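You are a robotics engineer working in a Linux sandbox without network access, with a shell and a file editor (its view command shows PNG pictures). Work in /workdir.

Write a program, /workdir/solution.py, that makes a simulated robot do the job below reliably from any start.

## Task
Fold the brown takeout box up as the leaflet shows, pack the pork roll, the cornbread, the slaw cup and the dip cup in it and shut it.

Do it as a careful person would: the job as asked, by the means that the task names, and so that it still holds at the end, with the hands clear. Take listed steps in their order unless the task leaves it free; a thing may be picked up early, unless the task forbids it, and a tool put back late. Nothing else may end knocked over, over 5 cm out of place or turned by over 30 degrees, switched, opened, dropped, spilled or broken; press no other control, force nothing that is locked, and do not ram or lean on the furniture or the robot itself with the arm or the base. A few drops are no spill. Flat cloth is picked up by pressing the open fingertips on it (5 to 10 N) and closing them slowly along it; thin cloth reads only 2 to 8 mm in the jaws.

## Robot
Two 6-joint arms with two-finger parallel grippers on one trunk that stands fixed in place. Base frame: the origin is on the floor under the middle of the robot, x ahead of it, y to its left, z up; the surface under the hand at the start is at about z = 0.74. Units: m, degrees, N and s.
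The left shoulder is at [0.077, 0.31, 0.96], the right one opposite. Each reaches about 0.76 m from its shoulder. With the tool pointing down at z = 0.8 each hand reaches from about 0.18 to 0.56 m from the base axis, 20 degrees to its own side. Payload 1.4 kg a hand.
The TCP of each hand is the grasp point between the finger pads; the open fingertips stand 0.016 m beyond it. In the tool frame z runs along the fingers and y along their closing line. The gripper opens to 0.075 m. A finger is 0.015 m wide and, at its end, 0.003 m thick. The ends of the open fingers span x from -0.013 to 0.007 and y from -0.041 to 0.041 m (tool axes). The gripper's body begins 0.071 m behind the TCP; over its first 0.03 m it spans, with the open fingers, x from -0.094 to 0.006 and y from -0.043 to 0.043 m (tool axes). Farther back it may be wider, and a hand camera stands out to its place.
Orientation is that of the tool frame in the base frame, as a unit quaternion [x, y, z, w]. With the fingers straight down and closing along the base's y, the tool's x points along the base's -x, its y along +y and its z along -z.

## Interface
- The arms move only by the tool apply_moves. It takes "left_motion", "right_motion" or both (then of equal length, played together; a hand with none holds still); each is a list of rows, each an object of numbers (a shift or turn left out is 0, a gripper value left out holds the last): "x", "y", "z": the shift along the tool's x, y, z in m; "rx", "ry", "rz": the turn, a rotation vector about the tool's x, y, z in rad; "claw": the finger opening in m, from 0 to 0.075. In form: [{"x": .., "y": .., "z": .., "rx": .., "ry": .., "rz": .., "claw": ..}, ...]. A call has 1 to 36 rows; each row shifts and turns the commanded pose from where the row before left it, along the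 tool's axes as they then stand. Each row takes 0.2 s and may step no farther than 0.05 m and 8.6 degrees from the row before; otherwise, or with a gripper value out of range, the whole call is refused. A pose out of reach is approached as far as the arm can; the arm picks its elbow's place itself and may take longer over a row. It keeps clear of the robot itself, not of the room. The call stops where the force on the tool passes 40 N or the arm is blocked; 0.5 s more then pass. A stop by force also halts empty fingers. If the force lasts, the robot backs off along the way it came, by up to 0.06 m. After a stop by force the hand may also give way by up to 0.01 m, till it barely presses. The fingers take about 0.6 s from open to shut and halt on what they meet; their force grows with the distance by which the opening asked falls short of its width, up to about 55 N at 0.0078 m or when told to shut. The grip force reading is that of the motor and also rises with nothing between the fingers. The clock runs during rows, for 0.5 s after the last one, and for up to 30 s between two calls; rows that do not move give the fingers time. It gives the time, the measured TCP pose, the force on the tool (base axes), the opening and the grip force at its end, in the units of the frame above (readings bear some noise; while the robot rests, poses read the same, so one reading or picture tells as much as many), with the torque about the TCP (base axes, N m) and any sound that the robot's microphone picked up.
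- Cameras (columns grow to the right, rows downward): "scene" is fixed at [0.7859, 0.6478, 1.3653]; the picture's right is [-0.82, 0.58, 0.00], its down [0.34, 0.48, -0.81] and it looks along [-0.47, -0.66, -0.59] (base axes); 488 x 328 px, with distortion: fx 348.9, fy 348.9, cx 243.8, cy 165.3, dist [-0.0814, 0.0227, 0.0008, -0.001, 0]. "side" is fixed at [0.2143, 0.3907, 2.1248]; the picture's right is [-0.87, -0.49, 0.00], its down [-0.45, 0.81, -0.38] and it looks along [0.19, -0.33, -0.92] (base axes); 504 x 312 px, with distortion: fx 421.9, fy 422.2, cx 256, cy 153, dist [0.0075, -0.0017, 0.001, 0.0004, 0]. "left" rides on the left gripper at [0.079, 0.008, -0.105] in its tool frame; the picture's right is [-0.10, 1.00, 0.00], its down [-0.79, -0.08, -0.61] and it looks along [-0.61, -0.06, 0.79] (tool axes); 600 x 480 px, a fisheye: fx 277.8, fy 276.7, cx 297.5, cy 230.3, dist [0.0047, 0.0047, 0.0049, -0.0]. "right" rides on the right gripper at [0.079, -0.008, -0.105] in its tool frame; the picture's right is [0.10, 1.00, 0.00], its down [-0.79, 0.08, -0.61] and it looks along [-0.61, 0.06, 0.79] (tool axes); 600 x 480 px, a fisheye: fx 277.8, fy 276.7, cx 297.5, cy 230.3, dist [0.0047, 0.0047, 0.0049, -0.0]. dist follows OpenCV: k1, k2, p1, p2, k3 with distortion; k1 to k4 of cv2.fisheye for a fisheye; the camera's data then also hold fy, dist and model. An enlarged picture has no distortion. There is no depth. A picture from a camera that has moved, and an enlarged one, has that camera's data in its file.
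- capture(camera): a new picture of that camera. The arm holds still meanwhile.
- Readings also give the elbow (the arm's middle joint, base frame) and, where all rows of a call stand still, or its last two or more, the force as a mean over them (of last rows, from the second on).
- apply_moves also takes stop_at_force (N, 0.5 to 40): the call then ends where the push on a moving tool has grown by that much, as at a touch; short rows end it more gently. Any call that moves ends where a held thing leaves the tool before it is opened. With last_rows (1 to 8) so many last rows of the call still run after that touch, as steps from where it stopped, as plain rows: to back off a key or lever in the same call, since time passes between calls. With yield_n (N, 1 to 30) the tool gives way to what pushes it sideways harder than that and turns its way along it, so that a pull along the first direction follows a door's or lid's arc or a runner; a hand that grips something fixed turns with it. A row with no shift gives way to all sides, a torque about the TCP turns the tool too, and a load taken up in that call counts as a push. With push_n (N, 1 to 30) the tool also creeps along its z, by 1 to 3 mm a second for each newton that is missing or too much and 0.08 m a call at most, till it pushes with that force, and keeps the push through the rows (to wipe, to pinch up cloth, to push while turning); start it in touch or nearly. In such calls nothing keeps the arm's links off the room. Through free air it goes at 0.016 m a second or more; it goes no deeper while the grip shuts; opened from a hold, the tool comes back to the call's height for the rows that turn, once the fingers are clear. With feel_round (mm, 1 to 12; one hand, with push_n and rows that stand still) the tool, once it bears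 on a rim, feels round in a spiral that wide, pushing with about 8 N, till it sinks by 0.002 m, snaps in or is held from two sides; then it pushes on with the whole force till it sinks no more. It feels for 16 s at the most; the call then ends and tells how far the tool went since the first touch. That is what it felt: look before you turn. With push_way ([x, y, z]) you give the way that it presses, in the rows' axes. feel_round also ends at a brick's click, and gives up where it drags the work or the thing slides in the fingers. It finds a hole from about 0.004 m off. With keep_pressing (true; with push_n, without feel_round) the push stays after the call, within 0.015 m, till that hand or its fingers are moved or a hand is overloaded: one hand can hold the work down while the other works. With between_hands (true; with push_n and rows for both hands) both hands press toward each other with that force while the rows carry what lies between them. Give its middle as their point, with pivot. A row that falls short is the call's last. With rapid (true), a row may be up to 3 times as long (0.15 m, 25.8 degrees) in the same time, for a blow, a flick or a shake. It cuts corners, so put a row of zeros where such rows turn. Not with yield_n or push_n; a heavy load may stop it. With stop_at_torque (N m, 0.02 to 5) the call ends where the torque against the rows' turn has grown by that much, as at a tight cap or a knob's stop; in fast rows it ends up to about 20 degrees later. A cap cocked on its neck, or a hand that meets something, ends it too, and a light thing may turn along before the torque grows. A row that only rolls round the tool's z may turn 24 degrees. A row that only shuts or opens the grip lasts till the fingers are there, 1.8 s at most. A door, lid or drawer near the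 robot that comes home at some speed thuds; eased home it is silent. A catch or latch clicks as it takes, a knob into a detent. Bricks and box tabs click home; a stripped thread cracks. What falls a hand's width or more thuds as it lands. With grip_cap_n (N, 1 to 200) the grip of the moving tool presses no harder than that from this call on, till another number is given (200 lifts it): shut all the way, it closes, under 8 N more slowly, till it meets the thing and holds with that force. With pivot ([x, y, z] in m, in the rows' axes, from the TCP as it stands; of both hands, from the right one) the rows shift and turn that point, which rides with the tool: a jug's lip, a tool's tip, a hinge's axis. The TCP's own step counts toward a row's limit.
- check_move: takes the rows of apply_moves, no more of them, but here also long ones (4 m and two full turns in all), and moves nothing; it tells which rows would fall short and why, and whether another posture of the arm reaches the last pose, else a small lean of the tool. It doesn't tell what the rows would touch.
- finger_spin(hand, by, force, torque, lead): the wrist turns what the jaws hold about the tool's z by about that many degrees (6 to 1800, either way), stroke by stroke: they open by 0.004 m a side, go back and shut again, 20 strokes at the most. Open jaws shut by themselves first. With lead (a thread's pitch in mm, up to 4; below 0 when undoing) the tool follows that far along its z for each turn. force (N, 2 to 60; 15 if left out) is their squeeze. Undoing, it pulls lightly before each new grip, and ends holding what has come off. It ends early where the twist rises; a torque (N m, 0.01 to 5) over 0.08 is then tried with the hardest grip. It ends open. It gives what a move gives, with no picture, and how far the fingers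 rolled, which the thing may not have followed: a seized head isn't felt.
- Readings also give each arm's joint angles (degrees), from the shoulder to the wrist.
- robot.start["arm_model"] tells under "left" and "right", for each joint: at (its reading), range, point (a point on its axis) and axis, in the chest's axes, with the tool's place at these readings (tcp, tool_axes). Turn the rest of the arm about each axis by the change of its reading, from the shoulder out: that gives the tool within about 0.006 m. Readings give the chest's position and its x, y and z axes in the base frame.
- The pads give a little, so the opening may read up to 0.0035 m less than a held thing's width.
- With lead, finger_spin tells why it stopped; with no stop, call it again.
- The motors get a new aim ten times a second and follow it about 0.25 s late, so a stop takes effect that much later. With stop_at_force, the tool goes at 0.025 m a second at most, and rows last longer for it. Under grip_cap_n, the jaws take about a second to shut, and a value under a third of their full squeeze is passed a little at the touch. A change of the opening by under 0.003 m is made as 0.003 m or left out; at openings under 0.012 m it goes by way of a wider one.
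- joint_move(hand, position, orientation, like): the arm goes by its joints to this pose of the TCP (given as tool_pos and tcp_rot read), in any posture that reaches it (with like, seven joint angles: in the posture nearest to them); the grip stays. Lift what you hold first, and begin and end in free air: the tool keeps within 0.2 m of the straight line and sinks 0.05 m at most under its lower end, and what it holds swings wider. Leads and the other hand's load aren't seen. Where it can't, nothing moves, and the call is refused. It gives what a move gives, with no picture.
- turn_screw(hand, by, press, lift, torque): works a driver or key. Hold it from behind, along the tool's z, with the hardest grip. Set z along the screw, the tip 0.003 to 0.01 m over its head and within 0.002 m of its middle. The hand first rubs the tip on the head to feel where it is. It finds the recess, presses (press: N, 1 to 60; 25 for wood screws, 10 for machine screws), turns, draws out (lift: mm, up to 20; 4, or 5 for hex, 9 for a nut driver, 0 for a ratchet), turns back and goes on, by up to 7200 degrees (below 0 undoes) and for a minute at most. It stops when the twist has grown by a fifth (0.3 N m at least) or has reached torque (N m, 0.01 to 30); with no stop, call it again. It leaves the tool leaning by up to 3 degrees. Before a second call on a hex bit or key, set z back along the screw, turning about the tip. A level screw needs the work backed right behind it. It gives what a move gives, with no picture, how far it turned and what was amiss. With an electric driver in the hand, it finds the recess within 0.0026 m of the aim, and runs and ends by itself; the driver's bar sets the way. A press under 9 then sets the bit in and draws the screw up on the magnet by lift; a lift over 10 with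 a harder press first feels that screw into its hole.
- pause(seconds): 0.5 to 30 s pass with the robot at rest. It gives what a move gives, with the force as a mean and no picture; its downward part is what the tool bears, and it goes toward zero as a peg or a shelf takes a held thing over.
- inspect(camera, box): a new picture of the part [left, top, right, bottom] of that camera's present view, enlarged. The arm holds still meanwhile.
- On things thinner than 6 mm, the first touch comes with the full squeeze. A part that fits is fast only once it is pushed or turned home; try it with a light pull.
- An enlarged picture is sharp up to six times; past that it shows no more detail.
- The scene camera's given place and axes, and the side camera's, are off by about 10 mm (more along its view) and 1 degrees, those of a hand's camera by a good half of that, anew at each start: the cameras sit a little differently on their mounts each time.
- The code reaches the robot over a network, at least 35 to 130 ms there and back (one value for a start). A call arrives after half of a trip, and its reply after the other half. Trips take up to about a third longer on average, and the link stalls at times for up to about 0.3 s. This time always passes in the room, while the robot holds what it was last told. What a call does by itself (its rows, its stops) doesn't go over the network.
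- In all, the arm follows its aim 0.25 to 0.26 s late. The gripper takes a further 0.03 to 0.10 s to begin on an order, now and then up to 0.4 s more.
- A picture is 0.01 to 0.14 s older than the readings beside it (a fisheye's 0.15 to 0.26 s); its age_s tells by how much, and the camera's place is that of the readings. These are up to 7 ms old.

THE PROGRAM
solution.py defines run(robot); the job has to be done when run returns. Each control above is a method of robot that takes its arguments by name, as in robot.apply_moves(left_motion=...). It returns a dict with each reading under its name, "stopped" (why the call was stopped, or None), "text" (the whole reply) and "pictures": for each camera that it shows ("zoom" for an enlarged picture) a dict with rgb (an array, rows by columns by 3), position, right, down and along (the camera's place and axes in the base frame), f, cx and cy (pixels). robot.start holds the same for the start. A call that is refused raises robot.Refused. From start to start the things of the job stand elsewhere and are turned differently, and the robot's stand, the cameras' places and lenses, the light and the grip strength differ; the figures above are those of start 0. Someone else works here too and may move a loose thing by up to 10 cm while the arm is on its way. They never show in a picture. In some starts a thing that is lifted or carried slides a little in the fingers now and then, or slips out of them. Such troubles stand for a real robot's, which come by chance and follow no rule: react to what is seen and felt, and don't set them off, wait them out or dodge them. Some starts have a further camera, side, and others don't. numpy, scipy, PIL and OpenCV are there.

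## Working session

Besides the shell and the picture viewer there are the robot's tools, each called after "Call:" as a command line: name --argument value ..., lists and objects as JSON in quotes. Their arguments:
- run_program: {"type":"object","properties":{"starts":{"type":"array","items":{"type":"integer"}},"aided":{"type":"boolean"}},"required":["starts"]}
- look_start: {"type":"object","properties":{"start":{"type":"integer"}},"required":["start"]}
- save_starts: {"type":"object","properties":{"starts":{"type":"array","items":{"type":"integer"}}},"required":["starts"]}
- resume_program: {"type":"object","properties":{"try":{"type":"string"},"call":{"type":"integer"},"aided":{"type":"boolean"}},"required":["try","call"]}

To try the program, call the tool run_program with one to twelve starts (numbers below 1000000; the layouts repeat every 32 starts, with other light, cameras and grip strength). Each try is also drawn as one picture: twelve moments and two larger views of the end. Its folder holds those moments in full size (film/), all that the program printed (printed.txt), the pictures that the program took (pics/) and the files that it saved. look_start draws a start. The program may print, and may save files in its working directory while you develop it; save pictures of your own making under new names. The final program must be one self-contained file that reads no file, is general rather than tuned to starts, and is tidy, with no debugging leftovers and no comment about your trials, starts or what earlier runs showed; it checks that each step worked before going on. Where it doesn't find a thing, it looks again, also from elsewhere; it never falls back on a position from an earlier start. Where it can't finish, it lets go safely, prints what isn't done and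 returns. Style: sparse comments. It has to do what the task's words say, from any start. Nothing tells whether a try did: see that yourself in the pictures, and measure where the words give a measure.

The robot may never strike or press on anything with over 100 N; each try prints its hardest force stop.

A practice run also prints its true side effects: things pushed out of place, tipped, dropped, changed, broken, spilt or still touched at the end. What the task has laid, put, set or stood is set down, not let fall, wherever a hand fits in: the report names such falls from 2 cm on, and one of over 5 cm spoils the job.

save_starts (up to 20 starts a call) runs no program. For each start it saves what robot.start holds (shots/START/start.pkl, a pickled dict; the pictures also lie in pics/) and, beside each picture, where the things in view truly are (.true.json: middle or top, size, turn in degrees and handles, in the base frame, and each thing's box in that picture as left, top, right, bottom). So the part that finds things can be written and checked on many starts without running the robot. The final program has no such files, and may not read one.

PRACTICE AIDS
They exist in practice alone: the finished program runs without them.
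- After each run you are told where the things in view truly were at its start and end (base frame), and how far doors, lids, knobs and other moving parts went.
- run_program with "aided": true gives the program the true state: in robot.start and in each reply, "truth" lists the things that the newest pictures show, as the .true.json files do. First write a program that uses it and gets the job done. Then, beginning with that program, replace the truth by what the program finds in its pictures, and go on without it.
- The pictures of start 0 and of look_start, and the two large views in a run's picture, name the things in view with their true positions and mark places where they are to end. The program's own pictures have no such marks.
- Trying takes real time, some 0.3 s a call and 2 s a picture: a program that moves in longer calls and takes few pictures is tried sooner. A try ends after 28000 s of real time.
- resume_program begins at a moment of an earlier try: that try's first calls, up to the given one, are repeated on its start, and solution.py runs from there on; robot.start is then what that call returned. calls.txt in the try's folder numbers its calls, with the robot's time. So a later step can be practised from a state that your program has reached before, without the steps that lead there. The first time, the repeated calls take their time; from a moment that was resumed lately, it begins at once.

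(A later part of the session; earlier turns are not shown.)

```bash
cd /workdir; cat dev/plan.py dev/do.py
```

```text
class Failed(Exception):
    pass


def postures(name, tip, tilts=(0, 10, 20, 30, 40, 50), step=20):
    """Tool axes all round, as seen from the shoulder."""
    az = azimuth(tip - shoulder(name))
    grid = np.array([(a, t, r) for t in tilts for a in np.arange(-180, 180, 360 / max(1, round(t * 0.6))) for r in range(-180, 180, step)], float)
    return rz(az + grid[:, 0]) @ ry(-grid[:, 1]) @ rz(grid[:, 2] - grid[:, 0]) @ np.diag([-1.0, 1, -1])


def room(name, q, box, things, touched=(), width=0.0):
    """Least distance from the arm to the table, the trunk, the things and the card that it isn't to touch."""
    C, r = body(name, q, width)
    fingers, rest = (C[..., :FINGERS, :], r[:FINGERS]), (C[..., FINGERS:, :], r[FINGERS:])
    return np.min([slab_gap(*fingers, box.slabs(touched) + things), slab_gap(*rest, box.slabs() + things + TRUNK),
                   (C[..., 32:, 2] - r[32:]).min(-1) - TABLE - CARD], 0)


def merit(lee, gap, apart=1.0):
    return np.minimum(np.minimum(lee / 14, gap / 0.012), np.minimum(apart / 0.045, 1))


def rate(name, moments, things):
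    """Merit of each posture along moments of (tips, axes, force, box, panels that may be touched, opening)."""
    lee = 99
    for tips, Rs, force, *_ in moments:
        q, reach = ik(name, tips, Rs)
        lee = np.minimum(np.minimum(lee, reach * 600), np.minimum(slack(q), slack(loaded(name, q, force)) + 5))
    gap = np.where(lee > 6, 1.0, -1.0)
    for tips, Rs, force, box, touched, width in moments:
        ok = gap > 0.002
        if ok.any():
            q = ik(name, tips[ok], Rs[ok])[0]
            asked = slab_gap(*coarse(*body(name, loaded(name, q, force), width)), TRUNK)
            gap[ok] = np.minimum(gap[ok], np.minimum(room(name, q, box, things, touched, width), asked))
    return merit(lee, gap)


def route(name, q0, q1, box, things, other, width):
    """Joint angles along a free way from q0 to q1."""
    def margin(q):
        return np.minimum(np.minimum(room(name, q, box, things, (), width) / 0.025, slack(q) / 5),
                          np.minimum(ball_gap(*coarse(*body(name, q, width)), *other) / 0.04, (fk(name, q)[0][..., 2] - TABLE) / 0.03))

    def along(corners, n):
        f = (np.arange(1, n + 1) / n)[:, None]
        legs = corners[..., :-1, None, :] * (1 - f) + corners[..., 1:, None, :] * f
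        return legs.reshape(*corners.shape[:-2], -1, 6)

    def cost(corners):
        return np.abs(np.diff(corners, axis=-2) * [1.6, 1.6, 1.2, 1, 1, 1]).max(-1).sum(-1)

    need = min(1.0, 0.85 * margin(np.array([q0, q1])).min())
    rng = np.random.default_rng(0)
    best = -np.inf, None
    for spread in (0, 8, 16, 30):
        n = 120 if spread else 1
        shift = rng.normal(size=(n, 1, 6)) * [0.7, 0.7, 0.7, 1.5, 1.5, 2] + [0, -0.8, 0, 0.8, 0, 0]
        vias = q0 + (q1 - q0) * np.sort(rng.uniform(size=(n, 2, 1)), 1) + spread * (shift + 0.4 * rng.normal(size=(n, 2, 6)))
        ways = np.concatenate([np.tile(q0, (n, 1, 1)), vias, np.tile(q1, (n, 1, 1))], 1)
        ways = ways[np.argsort(cost(ways))]
        rough = margin(along(ways, 3)).min(-1)
        for i in np.argsort(-np.minimum(rough, need), kind='stable')[:8]:
            m = margin(along(ways[i], 14)).min()
            if m > best[0]:
                best = m, ways[i]
            if m >= need:
                return along(ways[i], 14)
    if best[0] < min(0.4, need - 0.2):
        raise Failed(f'no free way for the {name} arm')
    return along(best[1], 14)


def thin(name, way):
    """Poses along the way, one row apart."""
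    tips, Rs = fk(name, way)
    turn = np.degrees(np.arccos(np.clip((np.einsum('nij,nij->n', Rs[1:], Rs[:-1]) - 1) / 2, -1, 1)))
    done = np.r_[0, np.cumsum(np.maximum(norm(np.diff(tips, axis=0)) / 0.04, turn / 7.5) + 1e-9)]
    marks = np.linspace(0, done[-1], int(done[-1]) + 2)[1:]
    return list(zip(*fk(name, np.stack([np.interp(marks, done, j) for j in way.T], 1))))


def finger_edges():
    depth = np.arange(0, 60, 2.0)
    half = np.interp(depth, (0, 28, 68), (2, 6.5, 23.5))
    return np.array([(x, s * h, -d) for d, h in zip(depth, half) for x in (6, -7 - 0.93 * d) for s in (1, -1)]) / 1000


EDGES = finger_edges()


def standoff(slab, P, away, Rs):
    """How far from P the shut fingers must stand to just touch the slab."""
    middle, R, half = slab
    Q = np.moveaxis((P[..., None, :] - middle + EDGES @ np.swapaxes(Rs, -1, -2)) @ R, -1, 0)
    v = away @ R + 1e-9
    ends = [(-q / k - abs(h / k), -q / k + abs(h / k)) for q, k, h in zip(Q, v, half)]
    enter, leave = np.max([e[0] for e in ends], 0), np.min([e[1] for e in ends], 0)
    return np.where(leave > enter, leave, -0.03).max(-1)


class Touch:
    """One moment of a push on a panel's outer face or, with thrust, on its edge."""

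    def __init__(self, box, name, radius, along, force, thrust=0.0, width=0.0):
        self.box, self.name, self.radius, self.width, self.edge = box, name, radius, width, thrust > 0
        O, M = box.hinge(name)
        self.P = O + M @ vec(radius, along, 0) - UP * 0.001 * self.edge
        self.away = unit(M[:, 0] * [1, 1, 0] if self.edge else vec(*-M[:2, 2], max(-M[2, 2], 0)))
        self.force = M @ vec(-thrust, 0, force) if self.edge else unit(M[:, 2] - 2 * self.away) * force

    def tips(self, Rs):
        P = self.P + UP * lowest(Rs)[..., None] * self.edge
        return P + self.away * standoff(self.box.slab(self.name), P, self.away, Rs)[..., None]

    def flaw(self, Rs, tips):
        """Loss of merit where the fingers bear too near the hinge or far above their tips."""
        if self.edge:
            return 0 * tips[:, 0]
        further = self.box.bent({self.name: self.box.angles[self.name] + 12})
        d = (tips - self.P) @ self.away
        lever = (d - standoff(further.slab(self.name), self.P + 0 * tips, self.away, Rs)) / np.radians(12)
        return np.maximum(0, 1 - lever / self.radius / 0.7) + 8 * np.abs(d)


class Sweep:
    """Shut fingers carry a panel through its touches, in one or more strokes."""

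    def __init__(self, *strokes, touched=()):
        self.strokes = strokes
        self.touches = [t for stroke in strokes for t in stroke]
        self.touched = touched or (self.touches[0].name,)

    def postures(self, hand):
        middle = self.touches[len(self.touches) // 2].P
        Rs = postures(hand, middle, (0, 10, 20, 30, 40))
        return Rs[leeway(hand, middle + 0 * Rs[..., 0], Rs) > 3]

    def options(self, hand, things, count=12):
        """The best unlike postures: merit, axes, the pose to come from and the balls that the arm sweeps."""
        Rs = self.postures(hand)
        if not len(Rs):
            return []
        first = self.touches[0]
        tips = [t.tips(Rs) for t in self.touches]
        entry = tips[0] + first.away * 0.012 - Rs[..., 2] * 0.045
        moments = [(entry, Rs, ZERO, first.box, (), 0), (tips[0] + first.away * 0.012, Rs, ZERO, first.box, self.touched, 0)]
        moments += [(tip, Rs, t.force, t.box, self.touched, t.width) for tip, t in zip(tips, self.touches)]
        score = rate(hand, moments, things) - np.max([t.flaw(Rs, tip) for tip, t in zip(tips[1:], self.touches[1:])], 0) - 0.1 * (1 + Rs[:, 2, 2])
        out = []
        for i in np.argsort(-score):
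            if score[i] < 0.2 or len(out) == count:
                break
            if all(np.trace(Rs[i].T @ o[1]) < 2.8 for o in out):
                qs = [ik(hand, m[0][i], Rs[i])[0] for m in moments]
                picks = sorted({0, 2, len(qs) // 2, len(qs) - 3, len(qs) - 1})
                qs = [qs[k] for k in picks] + [loaded(hand, qs[k], moments[k][2]) for k in (3, 4, len(qs) - 1)]
                out.append((score[i], Rs[i], entry[i], cloud(hand, qs)))
        return out


def pin_options(hand, spots, boxes, things, load, pull):
    """Poses in which shut fingers can hold the card down: merit, tips, axes and balls."""
    Rs = [postures(hand, spot, step=30) for spot in spots]
    tips = np.concatenate([spot + UP * lowest(R)[:, None] for spot, R in zip(spots, Rs)])
    Rs = np.concatenate(Rs)
    force = pull - UP * load
    score = rate(hand, [(tips - Rs[..., 2] * 0.04, Rs, ZERO, boxes[0], (), 0)] + [(tips, Rs, force, b, (), 0) for b in boxes], things)
    tips, Rs, score = tips[score > 0.3], Rs[score > 0.3], score[score > 0.3]
    q = ik(hand, tips, Rs)[0]
    asked = loaded(hand, q, force)
    lag = norm(fk(hand, asked)[0] - tips)
    score = score - 2 * lag - 20 * np.maximum(0, lag - 0.08)
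    keep = np.argsort(-score)[:900]
    centres, radii = coarse(*body(hand, np.stack([q, asked], 1)[keep]))
    return score[keep], tips[keep], Rs[keep], centres, radii


def other_hand(name):
    return 'left' if name == 'right' else 'right'


def plan_pair(sweeps, spots, things, load, hands=('right', 'left')):
    """Plans, the best first, for one hand to sweep while the other holds the card down."""
    plans = []
    touches = sweeps[0].touches
    boxes = [touches[k].box for k in (0, len(touches) // 2, -1)]
    pull = -max((t.force * [1, 1, 0] for t in touches), key=norm)
    for hand in hands:
        if plans and max(p[0] for p in plans) > 0.75:
            break
        options = [(*o, sweep) for sweep in sweeps for o in sweep.options(hand, things)]
        if not options:
            continue
        held, tips, Rs, centres, radii = pin_options(other_hand(hand), spots, boxes, things, load, pull)
        for score, R, entry, balls, sweep in sorted(options, key=lambda o: -o[0])[:16 if len(held) else 0]:
            twist = np.max([np.abs(np.cross(t.P - tips, t.force)[:, 2]) for t in sweep.touches], 0)
            total = np.minimum(held, score) + 0.2 * (held + score - 2) - 0.6 * twist
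            top = np.argsort(-total)
            for part in (top[:150], top[150:]):
                if len(part):
                    apart = ball_gap(centres[part], radii, *balls).min(-1)
                    both = total[part] + np.minimum(0, apart / 0.045 - 1) * 1.2
                    i = part[np.argmax(both)]
                    plans.append((both.max(), hand, sweep, R, entry, tips[i], Rs[i], apart[np.argmax(both)], score, held[i]))
                    if apart[np.argmax(both)] > 0.04:
                        break
    return sorted(plans, key=lambda p: -p[0])


class Hands:
    def __init__(self, robot, arms, box, things):
        self.robot, self.arms, self.box, self.things = robot, arms, box, things

    def balls(self, arm):
        return cloud(arm.name, [ik(arm.name, *pose)[0] for pose in (arm.goal, arm.aim)], arm.claw)

    def way_to(self, arm, tip, R, width=0.0, other=None):
        q0, q1 = ik(arm.name, *arm.goal)[0], ik(arm.name, tip, R)[0]
        other = other or self.balls(self.arms[other_hand(arm.name)])
        return thin(arm.name, np.r_[[q0], route(arm.name, q0, q1, self.box, self.things, other, width)])

    def travel(self, arm, tip, R, claw=0.0, way=None):
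        way = way or self.way_to(arm, tip, R, max(claw, arm.claw))
        arm.bias *= 0
        if not arm.path(way, claw=claw, step=0.048, turn=8.4):
            arm.goal = arm.true(arm.raw)
            raise Failed(f'the {arm.name} arm was held up')

    def park(self, arm):
        self.travel(arm, vec(0.27, 0.44 * SIDE[arm.name], 0.94), frame(lean(0, 12), hor(180)), arm.claw)

    def pin(self, arm, tip, R, load, way=None):
        self.travel(arm, tip - R[:, 2] * 0.04, R, way=way)
        arm.go(tip + UP * 0.006)
        arm.settle(2)
        arm.load = load
        arm.path([(tip - UP * 0.002, R, ZERO, ZERO, None, 2), (tip, R, -UP * 4), (tip, R, -UP * load)], step=0.02)
        self.anchor, self.counter = arm.pos, np.zeros(3)

    def unpin(self, arm):
        tip, R = arm.goal
        tip = tip + (arm.pos - self.anchor) * [1, 1, 0]
        arm.path([(tip, R, -UP * 3), (tip + UP * 0.008, R), (tip - R[:, 2] * 0.04, R)], step=0.02)

    def braced(self, arm, holder, way, **kw):
        """Moves one hand while the other meets its push; returns how far the held card has slid."""
        self.counter -= (holder.pos - self.anchor) * [60, 60, 0]
        hold = [(*holder.goal, self.counter - (point[2] if len(point) > 2 else ZERO) * [1, 1, 0] - UP * holder.load) for point in way]
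        together(arm, way, holder, hold, step=0.02, **kw)
        if arm.short:
            raise Failed(f'the {arm.name} arm was held up')
        return (holder.pos - self.anchor) * [1, 1, 0]

    def lift_edge(self, arm, holder, R, touches):
        first = touches[0]
        tips = [t.tips(R) for t in touches]
        arm.go(tips[0] + first.away * 0.009 + UP * 0.005)
        arm.settle()
        way = [(tips[0] + first.away * 0.008 - UP * 0.001, R, ZERO, ZERO, None, 2), (tips[0] + first.away * 0.007, R, -UP * 2),
               (tips[0] - first.away * 0.004, R, -UP * 2 - first.away * 1.5, ZERO, None, 3), (tips[0], R, first.force - UP * 2.5, ZERO, None, 3)]
        self.say(arm, first, tips[0], ZERO)
        for point in way:
            slid = self.braced(arm, holder, [point])
            self.say(arm, first, tips[0], slid)
        if (tips[0] + slid - arm.pos) @ first.away > 0.01:
            assert 0
        else:
            for tip, t in zip(tips[1:], touches[1:]):
                slid = self.braced(arm, holder, [(tip + slid, R, t.force, ZERO, None, 2)])
                self.say(arm, t, tip, slid)
            way = [(tips[-1] + slid, R, ZERO, ZERO, None, 2)]
        way.append((tips[0] * [1, 1, 0] + UP * tips[-1][2] + slid + first.away * 0.012, R))
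        self.braced(arm, holder, way)

    def say(self, arm, t, tip, slid):
        log('  ', t.name, ' '.join('%.0f' % t.box.angles[n] for n in (CHAIN if t.name == 'inner' else [t.name])), 'err', (arm.pos - tip - slid) @ t.box.R * 1000, 'push', arm.push @ t.box.R, 'pin', (slid @ t.box.R * 1000)[:2], tstr(arm.last))

    def stroke(self, arm, holder, R, touches, slid=ZERO):
        first = touches[0]
        tips = [t.tips(R) for t in touches]
        arm.go(tips[0] + first.away * 0.01)
        arm.settle(2)
        drift = np.zeros(3)
        for tip, t in list(zip(tips, touches)) + [(tips[-1], touches[-1])] * 2:
            slid = self.braced(arm, holder, [(tip + slid + drift, R, t.force, ZERO, t.width, 2)], grip_cap_n=30)
            self.say(arm, t, tip, slid)
            error = tip + slid - arm.pos
            drift = np.clip(drift + 0.7 * error, -0.025, 0.025)
            if t is touches[-1] and abs(error @ t.away) < 0.002:
                break
        return [tip + slid for tip in tips]

    def fold(self, sweeps, spots, load=10, hold=0, hands=('right', 'left'), back=True):
        t0 = time.time()
        plans = plan_pair(sweeps, spots, self.things, load, hands)
        for total, hand, sweep, R, entry, spot, grip, *info in plans[:6]:
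            arm, holder = self.arms[hand], self.arms[other_hand(hand)]
            q = ik(holder.name, spot, grip)[0]
            try:
                ways = self.way_to(holder, spot - grip[:, 2] * 0.04, grip), self.way_to(arm, entry, R, other=cloud(holder.name, [q, loaded(holder.name, q, -UP * load)]))
                break
            except Failed as e:
                log(e)
        else:
            raise Failed('no way to reach it with both hands')
        B = self.box
        log('plan %.2f' % total, hand, sweep.touches[0].name, np.round(np.array(info) * [1000, 100, 100]), 'z', R[:, 2] @ B.R, 'x', R[:, 0] @ B.R, 'pin', B.b(spot)[:2] * 1000, grip[:, 2] @ B.R, 't %.0f' % (time.time() - t0))
        assert total > 0.1
        self.pin(holder, spot, grip, load, ways[0])
        self.travel(arm, entry, R, way=ways[1])
        for touches in sweep.strokes:
            if touches[0].edge:
                self.lift_edge(arm, holder, R, touches)
                self.T.look()
            else:
                tips = self.stroke(arm, holder, R, touches)
        if hold:
            self.robot.pause(seconds=hold)
        if back:
            name = touches[0].name
            rest = 0.5 * touches[-1].box.angles[name]
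            way = [(tip, R) for tip, t in zip(tips, touches) if t.box.angles[name] > rest - 18][-2::-1]
            self.braced(arm, holder, way + [(way[-1][0] - R[:, 2] * 0.05, R)])
            self.T.take(arm.last)
            self.box.angles[name] = rest + 8
            self.park(arm)
            self.unpin(holder)
            self.park(holder)
            self.T.look()
        return arm, holder


CHAIN = ('front', 'top', 'inner')


def wall_sweep(box, name, along, top=136, thrust=7):
    strokes, start, length = [], box.angles[name], span(name)
    if start < 12:
        lift = (0, thrust, 0), (8, thrust, 2), (18, thrust - 1, 2.5), (30, thrust - 2.2, 2.5), (42, thrust - 3.4, 2.5), (54, thrust - 4.5, 2.5)
        strokes.append([Touch(box.bent({name: max(a, start)}), name, length, along, force, push) for a, push, force in lift])
        start = 22
    angles = np.linspace(start, top, max(4, int((top - start) / 16)))
    strokes.append([Touch(box.bent({name: a}), name, length - np.interp(a, (10, 45, 100, 125), (0.023, 0.017, 0.015, 0.011)), along,
                          np.interp(a - start, (0, 15, 100), (0, 1, 2.5))) for a in angles])
    return Sweep(*strokes)


def ear_sweep(box, name, top=150):
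    side = np.sign(box.hinge(name)[1][2, 1])
    wall = PANELS[name][0]
    angles = np.linspace(box.angles[name], top, 8)
    rise = np.interp(angles, (angles[0], angles[1], 80, 130), (0, 8, 6, -2))
    return Sweep([Touch(box.bent({name: a, wall: min(88, box.angles[wall] + up)}), name, 0.042, -side * 0.004, np.interp(a, (0, 30, 150), (0, 0.5, 0.8)))
                  for a, up in zip(angles, rise)])


def foods(r):
    return [(np.array(t['centre']), rz(t['yaw']), np.array(t['size']) / 2) for t in r['truth'] if t['name'] in ('pork roll', 'cornbread', 'slaw cup', 'dip cup')]


def resume(robot, path, off=None):
    L, R, B = load_state(robot, path)
    if off is None:
        things, off = load_state.extra
    else:
        things, off = foods(robot.start), [B.c[0] - off[0], B.c[1] - off[1], B.yaw - off[2]]
    H = Hands(robot, {'left': L, 'right': R}, B, things)
    H.T = Track(robot, B, off)
    return H, L, R, B


def keep(H, name):
    save_state(H.arms.values(), H.box, name, (H.things, H.T.off))
```

```bash
cd /workdir; cat dev/act.py; cat dev/front.py; tail -30 solution.py; ls runs | tail -30
```

```text
def park(a):
    a.bias *= 0
    travel(a, vec(0.25, 0.42 * SIDE[a.name], 0.93), frame(lean(0, 10), hor(180)))


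def travel(a, tip, R, z=0.88, claw=None):
    a.bias *= 0
    p0, R0 = a.aim
    up = vec(*p0[:2], max(p0[2], z)); over = vec(*tip[:2], max(tip[2], z))
    q0, q1 = ik(a.name, up, R0)[0], ik(a.name, over, R)[0]
    if min(leeway(a.name, up, R0), leeway(a.name, over, R)) < 3 and z > 0.83:
        return travel(a, tip, R, z - 0.015, claw)
    way = [(up, R0)]; n = max(1, int(np.abs(q1 - q0).max() / 15))
    for i in range(1, n + 1):
        way.append((up + (over - up) * i / n, fk(a.name, q0 + (q1 - q0) * i / n)[1]))
    return a.path(way + [(tip, R)], claw=claw, step=0.04, turn=8.3)


def postures(name, tip, tilts=(0, 10, 20, 30, 40, 50), step=20):
    """Tool axes all round, as seen from the shoulder."""
    az = azimuth(tip - shoulder(name))
    grid = np.array([(a, t, r) for t in tilts for a in (np.arange(-180, 180, 360 / max(1, round(t * 0.6)))) for r in range(-180, 180, step)], float)
    return rz(az + grid[:, 0]) @ ry(-grid[:, 1]) @ rz(grid[:, 2] - grid[:, 0]) @ np.diag([-1.0, 1, -1])


def coarse(centres, radii):
    keep = (radii > 0.0045) | (np.arange(len(radii)) == 0)
    return centres[..., keep, :], radii[keep]


def rate(name, Rs, steps, width=0.0, things=(), other=None, free=18):
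    """Room and leeway of each posture along steps of (tip, box, panels that the fingers may touch)."""
    lee = np.min([leeway(name, np.broadcast_to(tip, Rs.shape[:-1]), Rs) for tip, _, _ in steps], 0)
    ok = lee > 4
    room, apart = np.full(len(Rs), -1.0), np.full(len(Rs), -1.0)
    room[ok] = apart[ok] = 1
    for tip, box, touched in steps:
        ok &= room > -0.002
        if not ok.any():
            break
        C, r = arm_balls(name, np.broadcast_to(tip, Rs.shape[:-1])[ok], Rs[ok], width)
        flat = [n for n in PANELS if abs(box.place(n)[0][2, 2]) > 0.999 and box.hinge(n)[0][2] < TABLE + 0.004]
        gap = np.min([slab_gap(C, r, box.slabs(flat + list(touched)) + list(things)),
                      slab_gap(C[:, 56:], r[56:], box.slabs([n for n in PANELS if n not in touched])),
                      (C[:, 32:, 2] - r[32:]).min(1) - TABLE - CARD,
                      slab_gap(C, r, TRUNK) - 0.0], 0)
        room[ok] = np.minimum(room[ok], gap)
        if other is not None:
            apart[ok] = np.minimum(apart[ok], ball_gap(*coarse(C, r), *other))
    return lee, room, apart


def swept(name, R, tips, width=0.0):
    C, r = coarse(*arm_balls(name, np.array(tips), np.broadcast_to(R, (len(tips), 3, 3)), width))
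    return C.reshape(-1, 3), np.tile(r, len(tips))


def merit(lee, room, apart):
    return np.minimum(np.minimum(lee / 15, room / 0.015), apart / 0.04)


def give(name, tip, R):
    """How far the tool's aim must sink for each newton of downward push."""
    pts, R = links(name, ik(name, tip, R)[0])
    out = unit((pts[3] - shoulder(name)) * [1, 1, 0])
    arms = [((tip - p) * out).sum(-1) for p in pts[:3]] + [((tip - pts[3]) * np.cross(UP, out)).sum(-1)]
    return sum(a ** 2 / k for a, k in zip(arms, GAINS[1:5]))


def plan_pin(name, spots, boxes, things, other):
    best = None
    for spot in spots:
        Rs = postures(name, spot, step=24)
        tips = spot + UP * lowest(Rs)[:, None]
        lee, room, apart = rate(name, Rs, [(tips, b, ()) for b in boxes], 0, things, other)
        score = np.minimum(merit(lee, room, apart), 1) - 50 * give(name, tips, Rs)
        i = np.argmax(score)
        if best is None or score[i] > best[0]:
            best = score[i], tips[i], Rs[i], (lee[i], room[i] * 1000, apart[i] * 1000)
    return best


def pin(a, tip, R, N=25, side=(0, 0, 0)):
    travel(a, tip - R[:, 2] * 0.03, R, claw=0)
    a.go(tip + UP * 0.006); a.settle()
    N = next(n for n in np.arange(N, 3, -0.5) if norm(a.target(tip, R, -UP * n + side)[0] - a.target(tip, R)[0]) < 0.085)
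    log('pin force', N)
    a.load = N
    a.go(tip - UP * 0.002, step=0.004)
    a.path([(tip, R, -UP * 4), (tip, R, -UP * N + side)], step=0.02)


def unpin(a):
    tip, R = a.goal
    a.path([(tip, R, -UP * 3), (tip + UP * 0.01, R), (tip - R[:, 2] * 0.05, R)], step=0.02)


def desc(name, tip, R, B):
    return 'z', np.round(R[:, 2] @ B.R, 2).tolist(), 'x', np.round(R[:, 0] @ B.R, 2).tolist(), 'q', ik(name, tip, R)[0].round(0)


def foods(r):
    return [(np.array(t['centre']), rz(t['yaw']), np.array(t['size']) / 2) for t in r['truth'] if t['name'] in ('pork roll', 'cornbread', 'slaw cup', 'dip cup')]


WIDE = 0.075


def span(name):
    _, hinge, out, outline = PANELS[name]
    return ((outline - hinge) @ out).max()


class Pinch:
    """One finger stands inside the crease while the other takes the panel's edge and rolls it up."""

    def __init__(self, box, name, along, pitch, flip, top=34, behind=0.03):
        O, self.M = box.bent({name: 0}).hinge(name)
        self.box, self.name, self.pitch, self.flip, self.top = box, name, pitch, flip, top
        self.angle, self.length = box.angles[name], span(name)
        self.behind = min(WIDE - 0.005 - self.length * cosd(self.angle), behind)
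        self.foot = O + self.M @ vec(-self.behind, along, CARD / 2)

    def axes(self, roll):
        return self.M @ ry(-roll) @ rx(self.pitch) @ frame(-UP, vec(0, self.flip, 0))

    def point(self, roll, width, lift=0.0, down=0.0, inward=0.0, share=0.0, twist=0.0):
        R = self.axes(roll)
        across = self.M @ ry(-roll) @ vec(width / 2 + 0.001, 0, 0)
        corner = R[:, 0] * (0.005 if self.pitch * self.flip < 0 else -0.006) * min(1, abs(self.pitch) / 5)
        force = self.M @ vec(-inward, 0, -down)
        torque = np.cross(corner + across * (2 * share - 1), force) - self.M[:, 1] * twist
        return self.foot + UP * lift + across - corner, R, force, torque

    def width(self, start, roll):
        return max(0.016, start - roll * 0.0001 * (1 + self.angle / 12))

    def rate(self, hand, things):
        lee, room = 99, 1
        for roll, width, lift in ((-3, WIDE, 0.06), (-3, WIDE, 0), (self.top / 2, 0.06, 0), (self.top, 0.05, 0), (self.top, WIDE, 0)):
            tip, R = self.point(roll, width, lift)[:2]
            a, b, _ = rate(hand, R[None], [(tip, self.box, (self.name,))], width, things)
            lee, room = min(lee, a[0]), min(room, b[0])
        return lee, room

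    def run(self, a, start=-1.3, N=17, H=4, cap=8):
        """Returns 'lifted', or how it failed."""
        over = self.point(start, WIDE, 0.02 + self.length * sind(self.angle))[:2]
        if norm(over[0] - a.pos) > 0.07 or norm(logm(over[1] @ a.goal[1].T)) > 0.3:
            travel(a, *over, claw=WIDE)
        a.go(*self.point(start, WIDE, 0.007)[:2], claw=WIDE)
        a.settle()
        a.path([self.point(start, WIDE, -0.001)[:2] + (ZERO, ZERO, None, 2), self.point(start, WIDE, 0, 10) + (None, 2)])
        st('press', self, a)
        before = a.pos
        edge = self.behind + self.length * cosd(self.angle)
        a.path([self.point(start, edge, 0, 10, 1.5) + (edge - 0.011, 1), self.point(start, edge, 0, 10, 1.5) + (None, 2)], grip_cap_n=4)
        st('close', self, a)
        w, result = a.width, 'lifted'
        if a.short:
            result = 'stopped'
        elif w < edge - 0.008:
            result = 'high' if (a.pos - before) @ self.M[:, 0] < 0 else 'low'
        else:
            k = a.bearable(self.point(9, w, 0, N, H, 0, 0.2))
            a.path([self.point(start + 0.7, w, 0, N, H) + (None, 2), self.point(2, w, 0, N, H, 0, 0.2) + (0, 2), self.point(9, self.width(w, 9), 0, N * k, H, 0, 0.2) + (None, 2)], grip_cap_n=cap)
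            st('roll9', self, a)
            if a.short or a.width < w - 0.008 - self.angle * 0.0003:
                result = 'stopped' if a.short else 'high'
            else:
                w = a.width + 0.001
                way = [self.point(roll, self.width(w, roll), 0, N, H, 0, 0.2) for roll in np.linspace(14, self.top, 5)]
                a.path(way + way[-1:] + [self.point(self.top, WIDE, 0, N * 0.6) + (WIDE, 3), self.point(self.top / 2, WIDE, 0.01), self.point(0, WIDE, 0.06)])
                result = 'stopped' if a.short else result
        if result != 'lifted':
            p, R = a.true(a.raw)
            a.path([(p, R), (p - R[:, 2] * 0.008, R), (p - R[:, 2] * 0.012, R, ZERO, ZERO, WIDE, 3), self.point(0, WIDE, 0.06)])
        log(self.name, result, tstr(a.last))
        return result


def plan_pinch(hand, box, name, things, alongs=(0,), **kw):
    best = None
    for along in alongs:
        for flip in (1, -1):
            for pitch in range(-40, 41, 10):
                p = Pinch(box, name, along, pitch, flip, **kw)
                lee, room = p.rate(hand, things)
                score = min(lee / 15, room / 0.012, 1) - abs(pitch) / 200
                if best is None or score > best[0]:
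                    best = score, p, lee, room
    log('plan', name, 'score %.2f' % best[0], best[1].pitch, best[1].flip, 'lee %.0f room %.0f' % (best[2], best[3] * 1000))
    return best[1]


def finger_edges():
    depth = np.arange(0, 60, 2.0)
    half = np.interp(depth, (0, 28, 68), (2, 6.5, 23.5))
    return np.array([(x, s * h, -d) for d, h in zip(depth, half) for x in (6, -7 - 0.93 * d) for s in (1, -1)]) / 1000


EDGES = finger_edges()


def standoff(box, name, P, away, Rs):
    """How far from P the shut fingers must stand to just touch the panel's outer face."""
    O, M = box.hinge(name)
    _, hinge, out, outline = PANELS[name]
    along = (outline - hinge) @ np.cross(UP, out)
    K = np.linalg.inv(np.stack([M[:, 0], M[:, 1], away], 1))
    Q = (P - O + M[:, 2] * CARD / 2 + EDGES @ np.swapaxes(Rs, -1, -2)) @ K.T
    inside = (Q[..., 0] > 0) & (Q[..., 0] < span(name)) & (Q[..., 1] > along.min()) & (Q[..., 1] < along.max())
    return np.where(inside, -Q[..., 2], -0.03).max(-1)


class Stroke:
    """Shut fingers push a panel's outer face through steps of (box, panel, radius, place along the hinge, force)."""

    def __init__(self, steps):
        self.steps = steps

    def contact(self, step, Rs):
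        box, name, radius, along, _ = step
        O, M = box.hinge(name)
        P = O + M @ vec(radius, along, 0)
        away = unit(vec(*-M[:2, 2], max(-M[2, 2], 0)))
        d = standoff(box, name, P, away, Rs)
        lever = (d - standoff(box.bent({name: box.angles[name] + 12}), name, P, away, Rs)) / np.radians(12)
        return P + away * d[:, None], away, lever

    def plan(self, hand, things, other=None, count=1):
        O = self.steps[len(self.steps) // 2][0].hinge(self.steps[0][1])[0]
        Rs = postures(hand, O, tilts=(0, 10, 20, 30, 40), step=20)
        Rs = Rs[leeway(hand, np.broadcast_to(O + UP * 0.02, Rs.shape[:-1]), Rs) > 0]
        if not len(Rs):
            return []
        contacts = [self.contact(step, Rs) for step in self.steps]
        tips = [c[0] for c in contacts]
        first = tips[0] + contacts[0][1] * 0.012
        moves = [(first - Rs[..., 2] * 0.05, self.steps[0][0], ()), (first, *self.steps[0][:1], self.steps[0][1:2])]
        moves += [(tip, step[0], step[1:2]) for tip, step in zip(tips, self.steps)]
        lee, room, apart = rate(hand, Rs, moves, 0, things, other)
        lever = np.min([c[2] / max(0.02, step[2]) for c, step in zip(contacts, self.steps)], 0)
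        stand = np.max([norm(c[0] - step[0].hinge(step[1])[0] - step[0].hinge(step[1])[1] @ vec(step[2], step[3], 0)) for c, step in zip(contacts[1:], self.steps[1:])], 0)
        score = np.minimum(np.minimum(merit(lee, room, apart), lever / 0.7), 1) - stand * 8 + 0.1 * -Rs[:, 2, 2]
        out = []
        for i in np.argsort(-score):
            if all(np.trace(Rs[i].T @ R) < 2.5 for _, R, _, _ in out):
                out.append((score[i], Rs[i], [m[0][i] for m in moves], (lee[i], room[i] * 1000, apart[i] * 1000, lever[i] * 100, stand[i] * 1000)))
                if len(out) == count:
                    break
        return out

    def run(self, a, R, tips, h, most=7, calls=2):
        travel(a, tips[0], R, claw=0)
        spot, grip = h.goal
        anchor, counter = h.pos, np.zeros(3)
        a.go(tips[1])
        a.settle()
        a.go(tips[2], step=0.008)
        extra, drift = 0.0, np.zeros(3)
        todo = list(zip(tips[2:], self.steps))[1:]
        groups = [todo[:1]] + [todo[i:i + calls] for i in range(1, len(todo), calls)] + [todo[-1:]]
        for group in groups:
            way, hold = [], []
            moved = (h.pos - anchor) * [1, 1, 0]
            counter -= moved * 60
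            for tip, step in group:
                normal = step[0].hinge(step[1])[1][:, 2]
                push = unit(normal - 2 * self.contact(step, R[None])[1])
                force = push * np.clip(step[4] + extra, 0, most)
                way.append((tip + moved + drift, R, force, ZERO, None, 2))
                hold.append((spot, grip, counter - force * [1, 1, 0] - UP * h.load))
            together(a, way, h, hold, step=0.02)
            moved = (h.pos - anchor) * [1, 1, 0]
            behind = (tip + moved - a.pos) @ push
            log('  stroke', step[1], '%.0f' % step[0].angles[step[1]], 'f %.1f behind %.1f' % (step[4] + extra, behind * 1000), 'err', step[0].b(a.pos) * 1000 - step[0].b(tip) * 1000, 'pin', moved @ step[0].R * 1000, tstr(a.last))
            error = tip + moved - a.pos
            self.shift = moved
            drift = np.clip(drift + 0.6 * (error - push * behind), -0.015, 0.015)
            extra = np.clip(extra + behind * 120, -step[4], most - step[4])
            if a.short:
                break
        return behind

    def leave(self, a, h, tips):
        R = a.goal[1]
        name = self.steps[0][1]
        rest = 0.5 * self.steps[-1][0].angles[name] - 8
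        back = [tip for tip, step in zip(tips[2:], self.steps) if step[0].angles[name] > rest - 10][-2::-1]
        way = [(tip + self.shift, R) for tip in back]
        way.append((way[-1][0] - R[:, 2] * 0.05, R))
        together(a, way, h, [(*h.goal, -UP * h.load)] * len(way), step=0.02)


def plan_pair(strokes, spots, things, hands=('right', 'left')):
    best = None
    for hand in hands:
        holder = 'left' if hand == 'right' else 'right'
        options = sorted(((*o, s) for s in strokes for o in s.plan(hand, things, count=3)), key=lambda o: -o[0])[:4]
        for score, R, tips, info, stroke in options:
            if best and score < best[0]:
                break
            boxes = [s[0] for s in stroke.steps]
            p = plan_pin(holder, spots, [boxes[0], boxes[len(boxes) // 2], boxes[-1]], things, swept(hand, R, tips))
            total = min(score, p[0] + 0.25)
            if best is None or total > best[0]:
                best = total, hand, stroke, R, tips, p, info
    total, hand, stroke, R, tips, p, info = best
    B = stroke.steps[0][0]
    log('pair %.2f' % total, hand, stroke.steps[0][1], np.round(info), *desc(hand, tips[2], R, B), '| pin %.2f' % p[0], B.b(p[1]) * 1000, np.round(p[3]), *desc('left' if hand == 'right' else 'right', *p[1:3], B))
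    return best


def wall_stroke(B, name, along):
    angles = np.linspace(B.angles[name], 136, 8)
    return Stroke([(B.bent({name: a}), name, np.interp(a, (10, 45, 100, 125), (0.03, 0.036, 0.038, 0.042)), along, np.interp(a - angles[0], (0, 15, 100), (0.3, 1, 2.5))) for a in angles])


def ear_stroke(B, name, top=150):
    side = np.sign(B.hinge(name)[1][2, 1])
    wall = PANELS[name][0]
    angles = np.linspace(B.angles[name], top, 8)
    rest = B.angles[wall]
    return Stroke([(B.bent({name: a, wall: min(88, rest + np.interp(a, (angles[0], angles[1], 80, 130), (0, 8, 6, -2)))}), name, 0.042, -side * 0.004, np.interp(a, (0, 30, 150), (0.2, 0.5, 0.8))) for a in angles])


def do_stroke(A, T, strokes, spots, things, hands=('right', 'left'), pic=None, pause=0):
    t0 = time.time()
    total, hand, stroke, R, tips, p, info = plan_pair(strokes, spots, things, hands)
    log('t %.0f' % (time.time() - t0))
    a, h = A[hand], A['left' if hand == 'right' else 'right']
    assert total > 0.7
    pin(h, p[1], p[2], 11)
    stroke.run(a, R, tips, h)
    if pause: a.robot.pause(seconds=pause)
    if pic: a.robot.capture(camera=pic)
    stroke.leave(a, h, tips); park(a); unpin(h); park(h); T.look()


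CHAIN = ('front', 'top', 'inner')


class Rollover:
    """One finger carries the front wall up and the inner wall over; the other closes on the wall from outside."""

    def __init__(self, box, along, pitch, flip, under):
        self.box, self.along, self.pitch, self.flip = box, along, pitch, flip
        self.O, self.M = box.bent({'front': 0}).hinge('front')
        now = [box.angles[n] for n in CHAIN]
        self.steps = []
        for state, width, force, roll in ((now, 0, 0.5, under), ((6, 15, 5), 0, 1, under), ((14, 24, 10), 0, 1.5, under), ((26, 33, 16), 0, 1.5, under), ((42, 40, 22), 0, 1.5, under / 2), ((58, 46, 26), 0.03, 1.5, 0), ((74, 50, 30), 0.06, 2, 0), ((84, 56, 38), 0.06, 2.5, 0),
                                          ((88, 64, 48), 0.06, 3, 0), ((89, 72, 60), 0.05, 3, 0), ((90, 80, 72), 0.036, 3, 0), ((90, 86, 82), 0.02, 2, 0), ((90, 90, 90), 0.008, 1, 0)):
            state = np.maximum(state, now)
            b = box.bent(dict(zip(CHAIN, state)))
            H, N = b.hinge('inner')
            R = self.axes(roll)
            P = H + N @ vec(0.036 if sum(state) < 60 else 0.039, along, 0)
            away = unit(vec(*-N[:2, 2], max(-N[2, 2], 0)))
            if sum(state) < 170:
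                tip = P + away * standoff(b, 'inner', P, away, R[None])[0] + R[:, 1] * np.sign(R[:, 1] @ self.M[:, 0]) * width / 2
            else:
                tip = P + away * CARD / 2 + UP * lowest(R) + self.M[:, 0] * width / 2
            push = unit(N[:, 2] - 2 * away) * force if sum(state) < 150 else -UP * force - self.M[:, 0] * 1
            self.steps.append((tip, R, push, width, b))

    def axes(self, roll):
        return self.M @ ry(-roll) @ rx(self.pitch) @ frame(-UP, vec(0, self.flip, 0))

    def rate(self, hand, things):
        lee, room = 99, 1
        for tip, R, _, width, b in self.steps[::2]:
            a, c, _ = rate(hand, R[None], [(tip, b, CHAIN)], width, things)
            lee, room = min(lee, a[0]), min(room, c[0])
        return lee, room

    def swept(self, hand, n=8):
        parts = [coarse(*arm_balls(hand, tip, R, width)) for tip, R, _, width, _ in self.steps[:n]]
        return np.concatenate([p[0] for p in parts]), np.concatenate([p[1] for p in parts])


def plan_front(B, things, hands=('left', 'right')):
    options = []
    for hand in hands:
        for along in (-0.025, 0, 0.025):
            for flip in (1, -1):
                for pitch in range(-30, 31, 10):
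                    for under in (-20, 0):
                        f = Rollover(B, along, pitch, flip, under)
                        lee, room = f.rate(hand, things)
                        options.append((min(lee / 15, room / 0.01, 1) - abs(pitch) / 200 - under / 200, hand, f, lee, room))
    options.sort(key=lambda o: -o[0])
    best = None
    for score, hand, f, lee, room in options[:8]:
        if best and best[0] > score: break
        p = plan_pin('left' if hand == 'right' else 'right', [B.w(x, y, CARD) for x in (-0.06, 0, 0.06) for y in (0.0, 0.03)], [f.steps[0][4], f.steps[7][4]], things, f.swept(hand, 13))
        log(hand, f.along, f.pitch, f.flip, '%.2f lee %.0f room %.0f pin %.2f' % (score, lee, room * 1000, p[0]), B.b(p[1]) * 1000, np.round(p[3]))
        if best is None or min(score, p[0] + 0.25) > best[0]:
            best = min(score, p[0] + 0.25), hand, f, p
    return best


def follow(a, h, way, look=None):
    spot, grip = h.goal
    anchor, counter, drift = h.pos, np.zeros(3), np.zeros(3)
    for k, (tip, R, push, width, b) in enumerate(way):
        for again in range(3):
            moved = (h.pos - anchor) * [1, 1, 0]
            counter -= moved * 60
            together(a, [(tip + moved + drift, R, push, ZERO, width, 2)], h, [(spot, grip, counter - push * [1, 1, 0] - UP * h.load)], step=0.02, grip_cap_n=30)
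            error = tip + (h.pos - anchor) * [1, 1, 0] - a.pos
            drift = np.clip(drift + 0.7 * error, -0.025, 0.025)
            r = look() if look and again == 0 else a.last
            log([int(b.angles[n]) for n in CHAIN], 'err', -error @ b.R * 1000, 'push', a.push @ b.R, 'w %.0f' % (a.width * 1000), tstr(r))
            if a.short: return False
            if norm(error) < 0.006: break
    return True
    angles = np.linspace(box.angles[name], top, 8)
    rise = np.interp(angles, (angles[0], angles[1], 80, 130), (0, 8, 6, -2))
    return Sweep([Touch(box.bent({name: a, wall: min(88, box.angles[wall] + up)}), name, 0.042, -side * 0.004, np.interp(a, (0, 30, 150), (0, 0.5, 0.8)))
                  for a, up in zip(angles, rise)])


def foods(r):
    return [(np.array(t['centre']), rz(t['yaw']), np.array(t['size']) / 2) for t in r['truth'] if t['name'] in ('pork roll', 'cornbread', 'slaw cup', 'dip cup')]


def resume(robot, path, off=None):
    L, R, B = load_state(robot, path)
    if off is None:
        things, off = load_state.extra
    else:
        things, off = foods(robot.start), [B.c[0] - off[0], B.c[1] - off[1], B.yaw - off[2]]
    H = Hands(robot, {'left': L, 'right': R}, B, things)
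    H.T = Track(robot, B, off)
    return H, L, R, B


def keep(H, name):
    save_state(H.arms.values(), H.box, name, (H.things, H.T.off))
def run(robot):
    H,L,R,B=resume(robot,'/workdir/runs/025_start17/cal.pkl',(0.412,-0.213,175))
    for n in ('near','far'):
        try: H.fold([wall_sweep(B,n,a) for a in (-0.04,0,0.04)],[B.w(x,y,CARD) for x in (-0.04,0.04) for y in (-0.13,-0.06,0)],load=12,hold=12)
        except (Failed,AssertionError) as e:
            log(e); robot.capture(camera='right'); robot.capture(camera='left'); robot.capture(camera='scene'); return
    keep(H,'s2')
027_start17
028_start17
029_start17
030_start17
031_start17
032_start17
033_start17
034_start17
035_start17
036_start17
037_start17
038_start17
039_start17
040_start17
041_start17
042_start17
043_start17
043_start3
043_start8
044_start17
045_start17
046_start17
046_start2
046_start3
046_start5
046_start8
046_start9
047_start17
048_start17
049_start17
```

```bash
cd /workdir; ls runs/022*; cat runs/022*/log.txt | head -80; ls runs/022*/*.py 2>/dev/null
```

```text
calls.txt
film
film.png
log.txt
pics
printed.txt
rec.pkl
s.pkl
solution.py
down tip (123.9 -19.9 0.7) err (1 0 -1) (-0 -0 -0) push (-0.0 -0.1 -17.7) |F| 19 w 74.6 0.1 [449 86 741 -177 t0] 
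close tip (124.9 -20.8 0.3) err (2 -1 -1) (-0 -1 -0) push (-0.1 -0.1 -17.6) |F| 19 w 65.7 6.2 [447 86 741 -177 t0] 
roll tip (114.2 -21.1 17.6) err (3 -1 -4) (-1 0 -1) push (-0.1 0.1 -23.7) |F| 27 w 58.7 6.3 [447 86 741 -177 t0] rs=44
open tip (121.8 -19.9 25.8) err (5 0 1) (-0 -2 -0) push (0.1 -0.0 -7.7) |F| 11 w 74.2 0.0 [447 86 741 -177 t0] rs=18
back tip (130.4 -20.5 8.2) err (7 -1 -1) (-0 -2 -0) push (-0.5 -0.1 -3.9) |F| 7 w 74.5 0.0 [447 86 741 -177 t0] rs=18
down tip (122.1 -20.4 0.5) err (2 -0 -1) (0 -0 0) push (-0.1 -0.1 -17.7) |F| 19 w 74.3 0.1 [447 86 741 -177 t0] rs=18
close tip (122.7 -20.9 0.2) err (2 -1 -1) (-0 -0 -0) push (-0.1 -0.1 -17.6) |F| 20 w 65.2 5.3 [444 86 741 -176 t0] rs=18
roll tip (111.5 -21.7 17.3) err (4 -2 -3) (-1 -0 -0) push (-0.8 0.1 -19.9) |F| 22 w 54.6 4.2 [444 86 741 -176 t0] rs=64
open tip (120.6 -20.1 25.7) err (7 -0 1) (-0 -2 0) push (-0.0 -0.2 -7.4) |F| 10 w 74.1 0.1 [444 86 741 -176 t0] rs=29
back tip (128.7 -21.4 8.2) err (8 -1 -1) (-0 -2 0) push (-0.5 -0.2 -3.8) |F| 6 w 74.3 0.0 [444 86 741 -176 t0] rs=29
down tip (118.1 -20.3 0.4) err (2 -0 -1) (0 -1 0) push (-0.1 -0.1 -17.6) |F| 19 w 74.5 0.1 [444 86 741 -176 t0] rs=29
close tip (118.1 -21.1 0.2) err (2 -1 -1) (-0 -0 0) push (0.0 -0.0 -17.5) |F| 20 w 61.5 4.1 [441 87 741 -176 t0] rs=32
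roll tip (101.2 -20.9 13.2) err (1 -1 -5) (-1 0 -0) push (-1.1 0.1 -17.7) |F| 21 w 40.9 0.0 [441 87 741 -176 t0] rs=92
open tip (116.2 -19.5 25.9) err (6 1 1) (-0 -2 1) push (-0.1 -0.3 -7.7) |F| 9 w 74.1 0.2 [441 87 741 -176 t0] rs=46
back tip (124.6 -20.9 8.2) err (8 -1 -1) (-0 -2 0) push (-0.6 -0.2 -3.9) |F| 8 w 74.3 0.0 [441 87 741 -176 t0] rs=46
down tip (112.9 -19.7 0.7) err (2 0 -1) (-0 -0 0) push (-0.1 -0.1 -17.9) |F| 19 w 74.3 0.1 [441 87 741 -176 t0] rs=46
close tip (102.6 -20.1 0.4) err (-8 -0 -1) (-1 3 0) push (1.4 0.3 -15.8) |F| 17 w 18.9 3.5 [436 87 741 -175 t0] rs=81
roll tip (91.5 -20.7 5.2) err (16 -1 -0) (-2 -2 0) push (-4.9 -0.3 -16.1) |F| 18 w 8.1 6.5 [436 87 741 -175 t0] rs=134
open tip (118.7 -18.7 26.8) err (14 1 2) (-1 -4 1) push (-1.5 -0.8 -6.9) |F| 10 w 74.3 0.0 [436 87 741 -175 t0] rs=68
back tip (127.2 -21.2 9.2) err (16 -1 -0) (-1 -4 0) push (-1.5 -0.3 -4.8) |F| 6 w 74.6 0.2 [436 87 741 -175 t0] rs=68
[437 87 741 -175 t0] rs=68
runs/022_start9/solution.py
```

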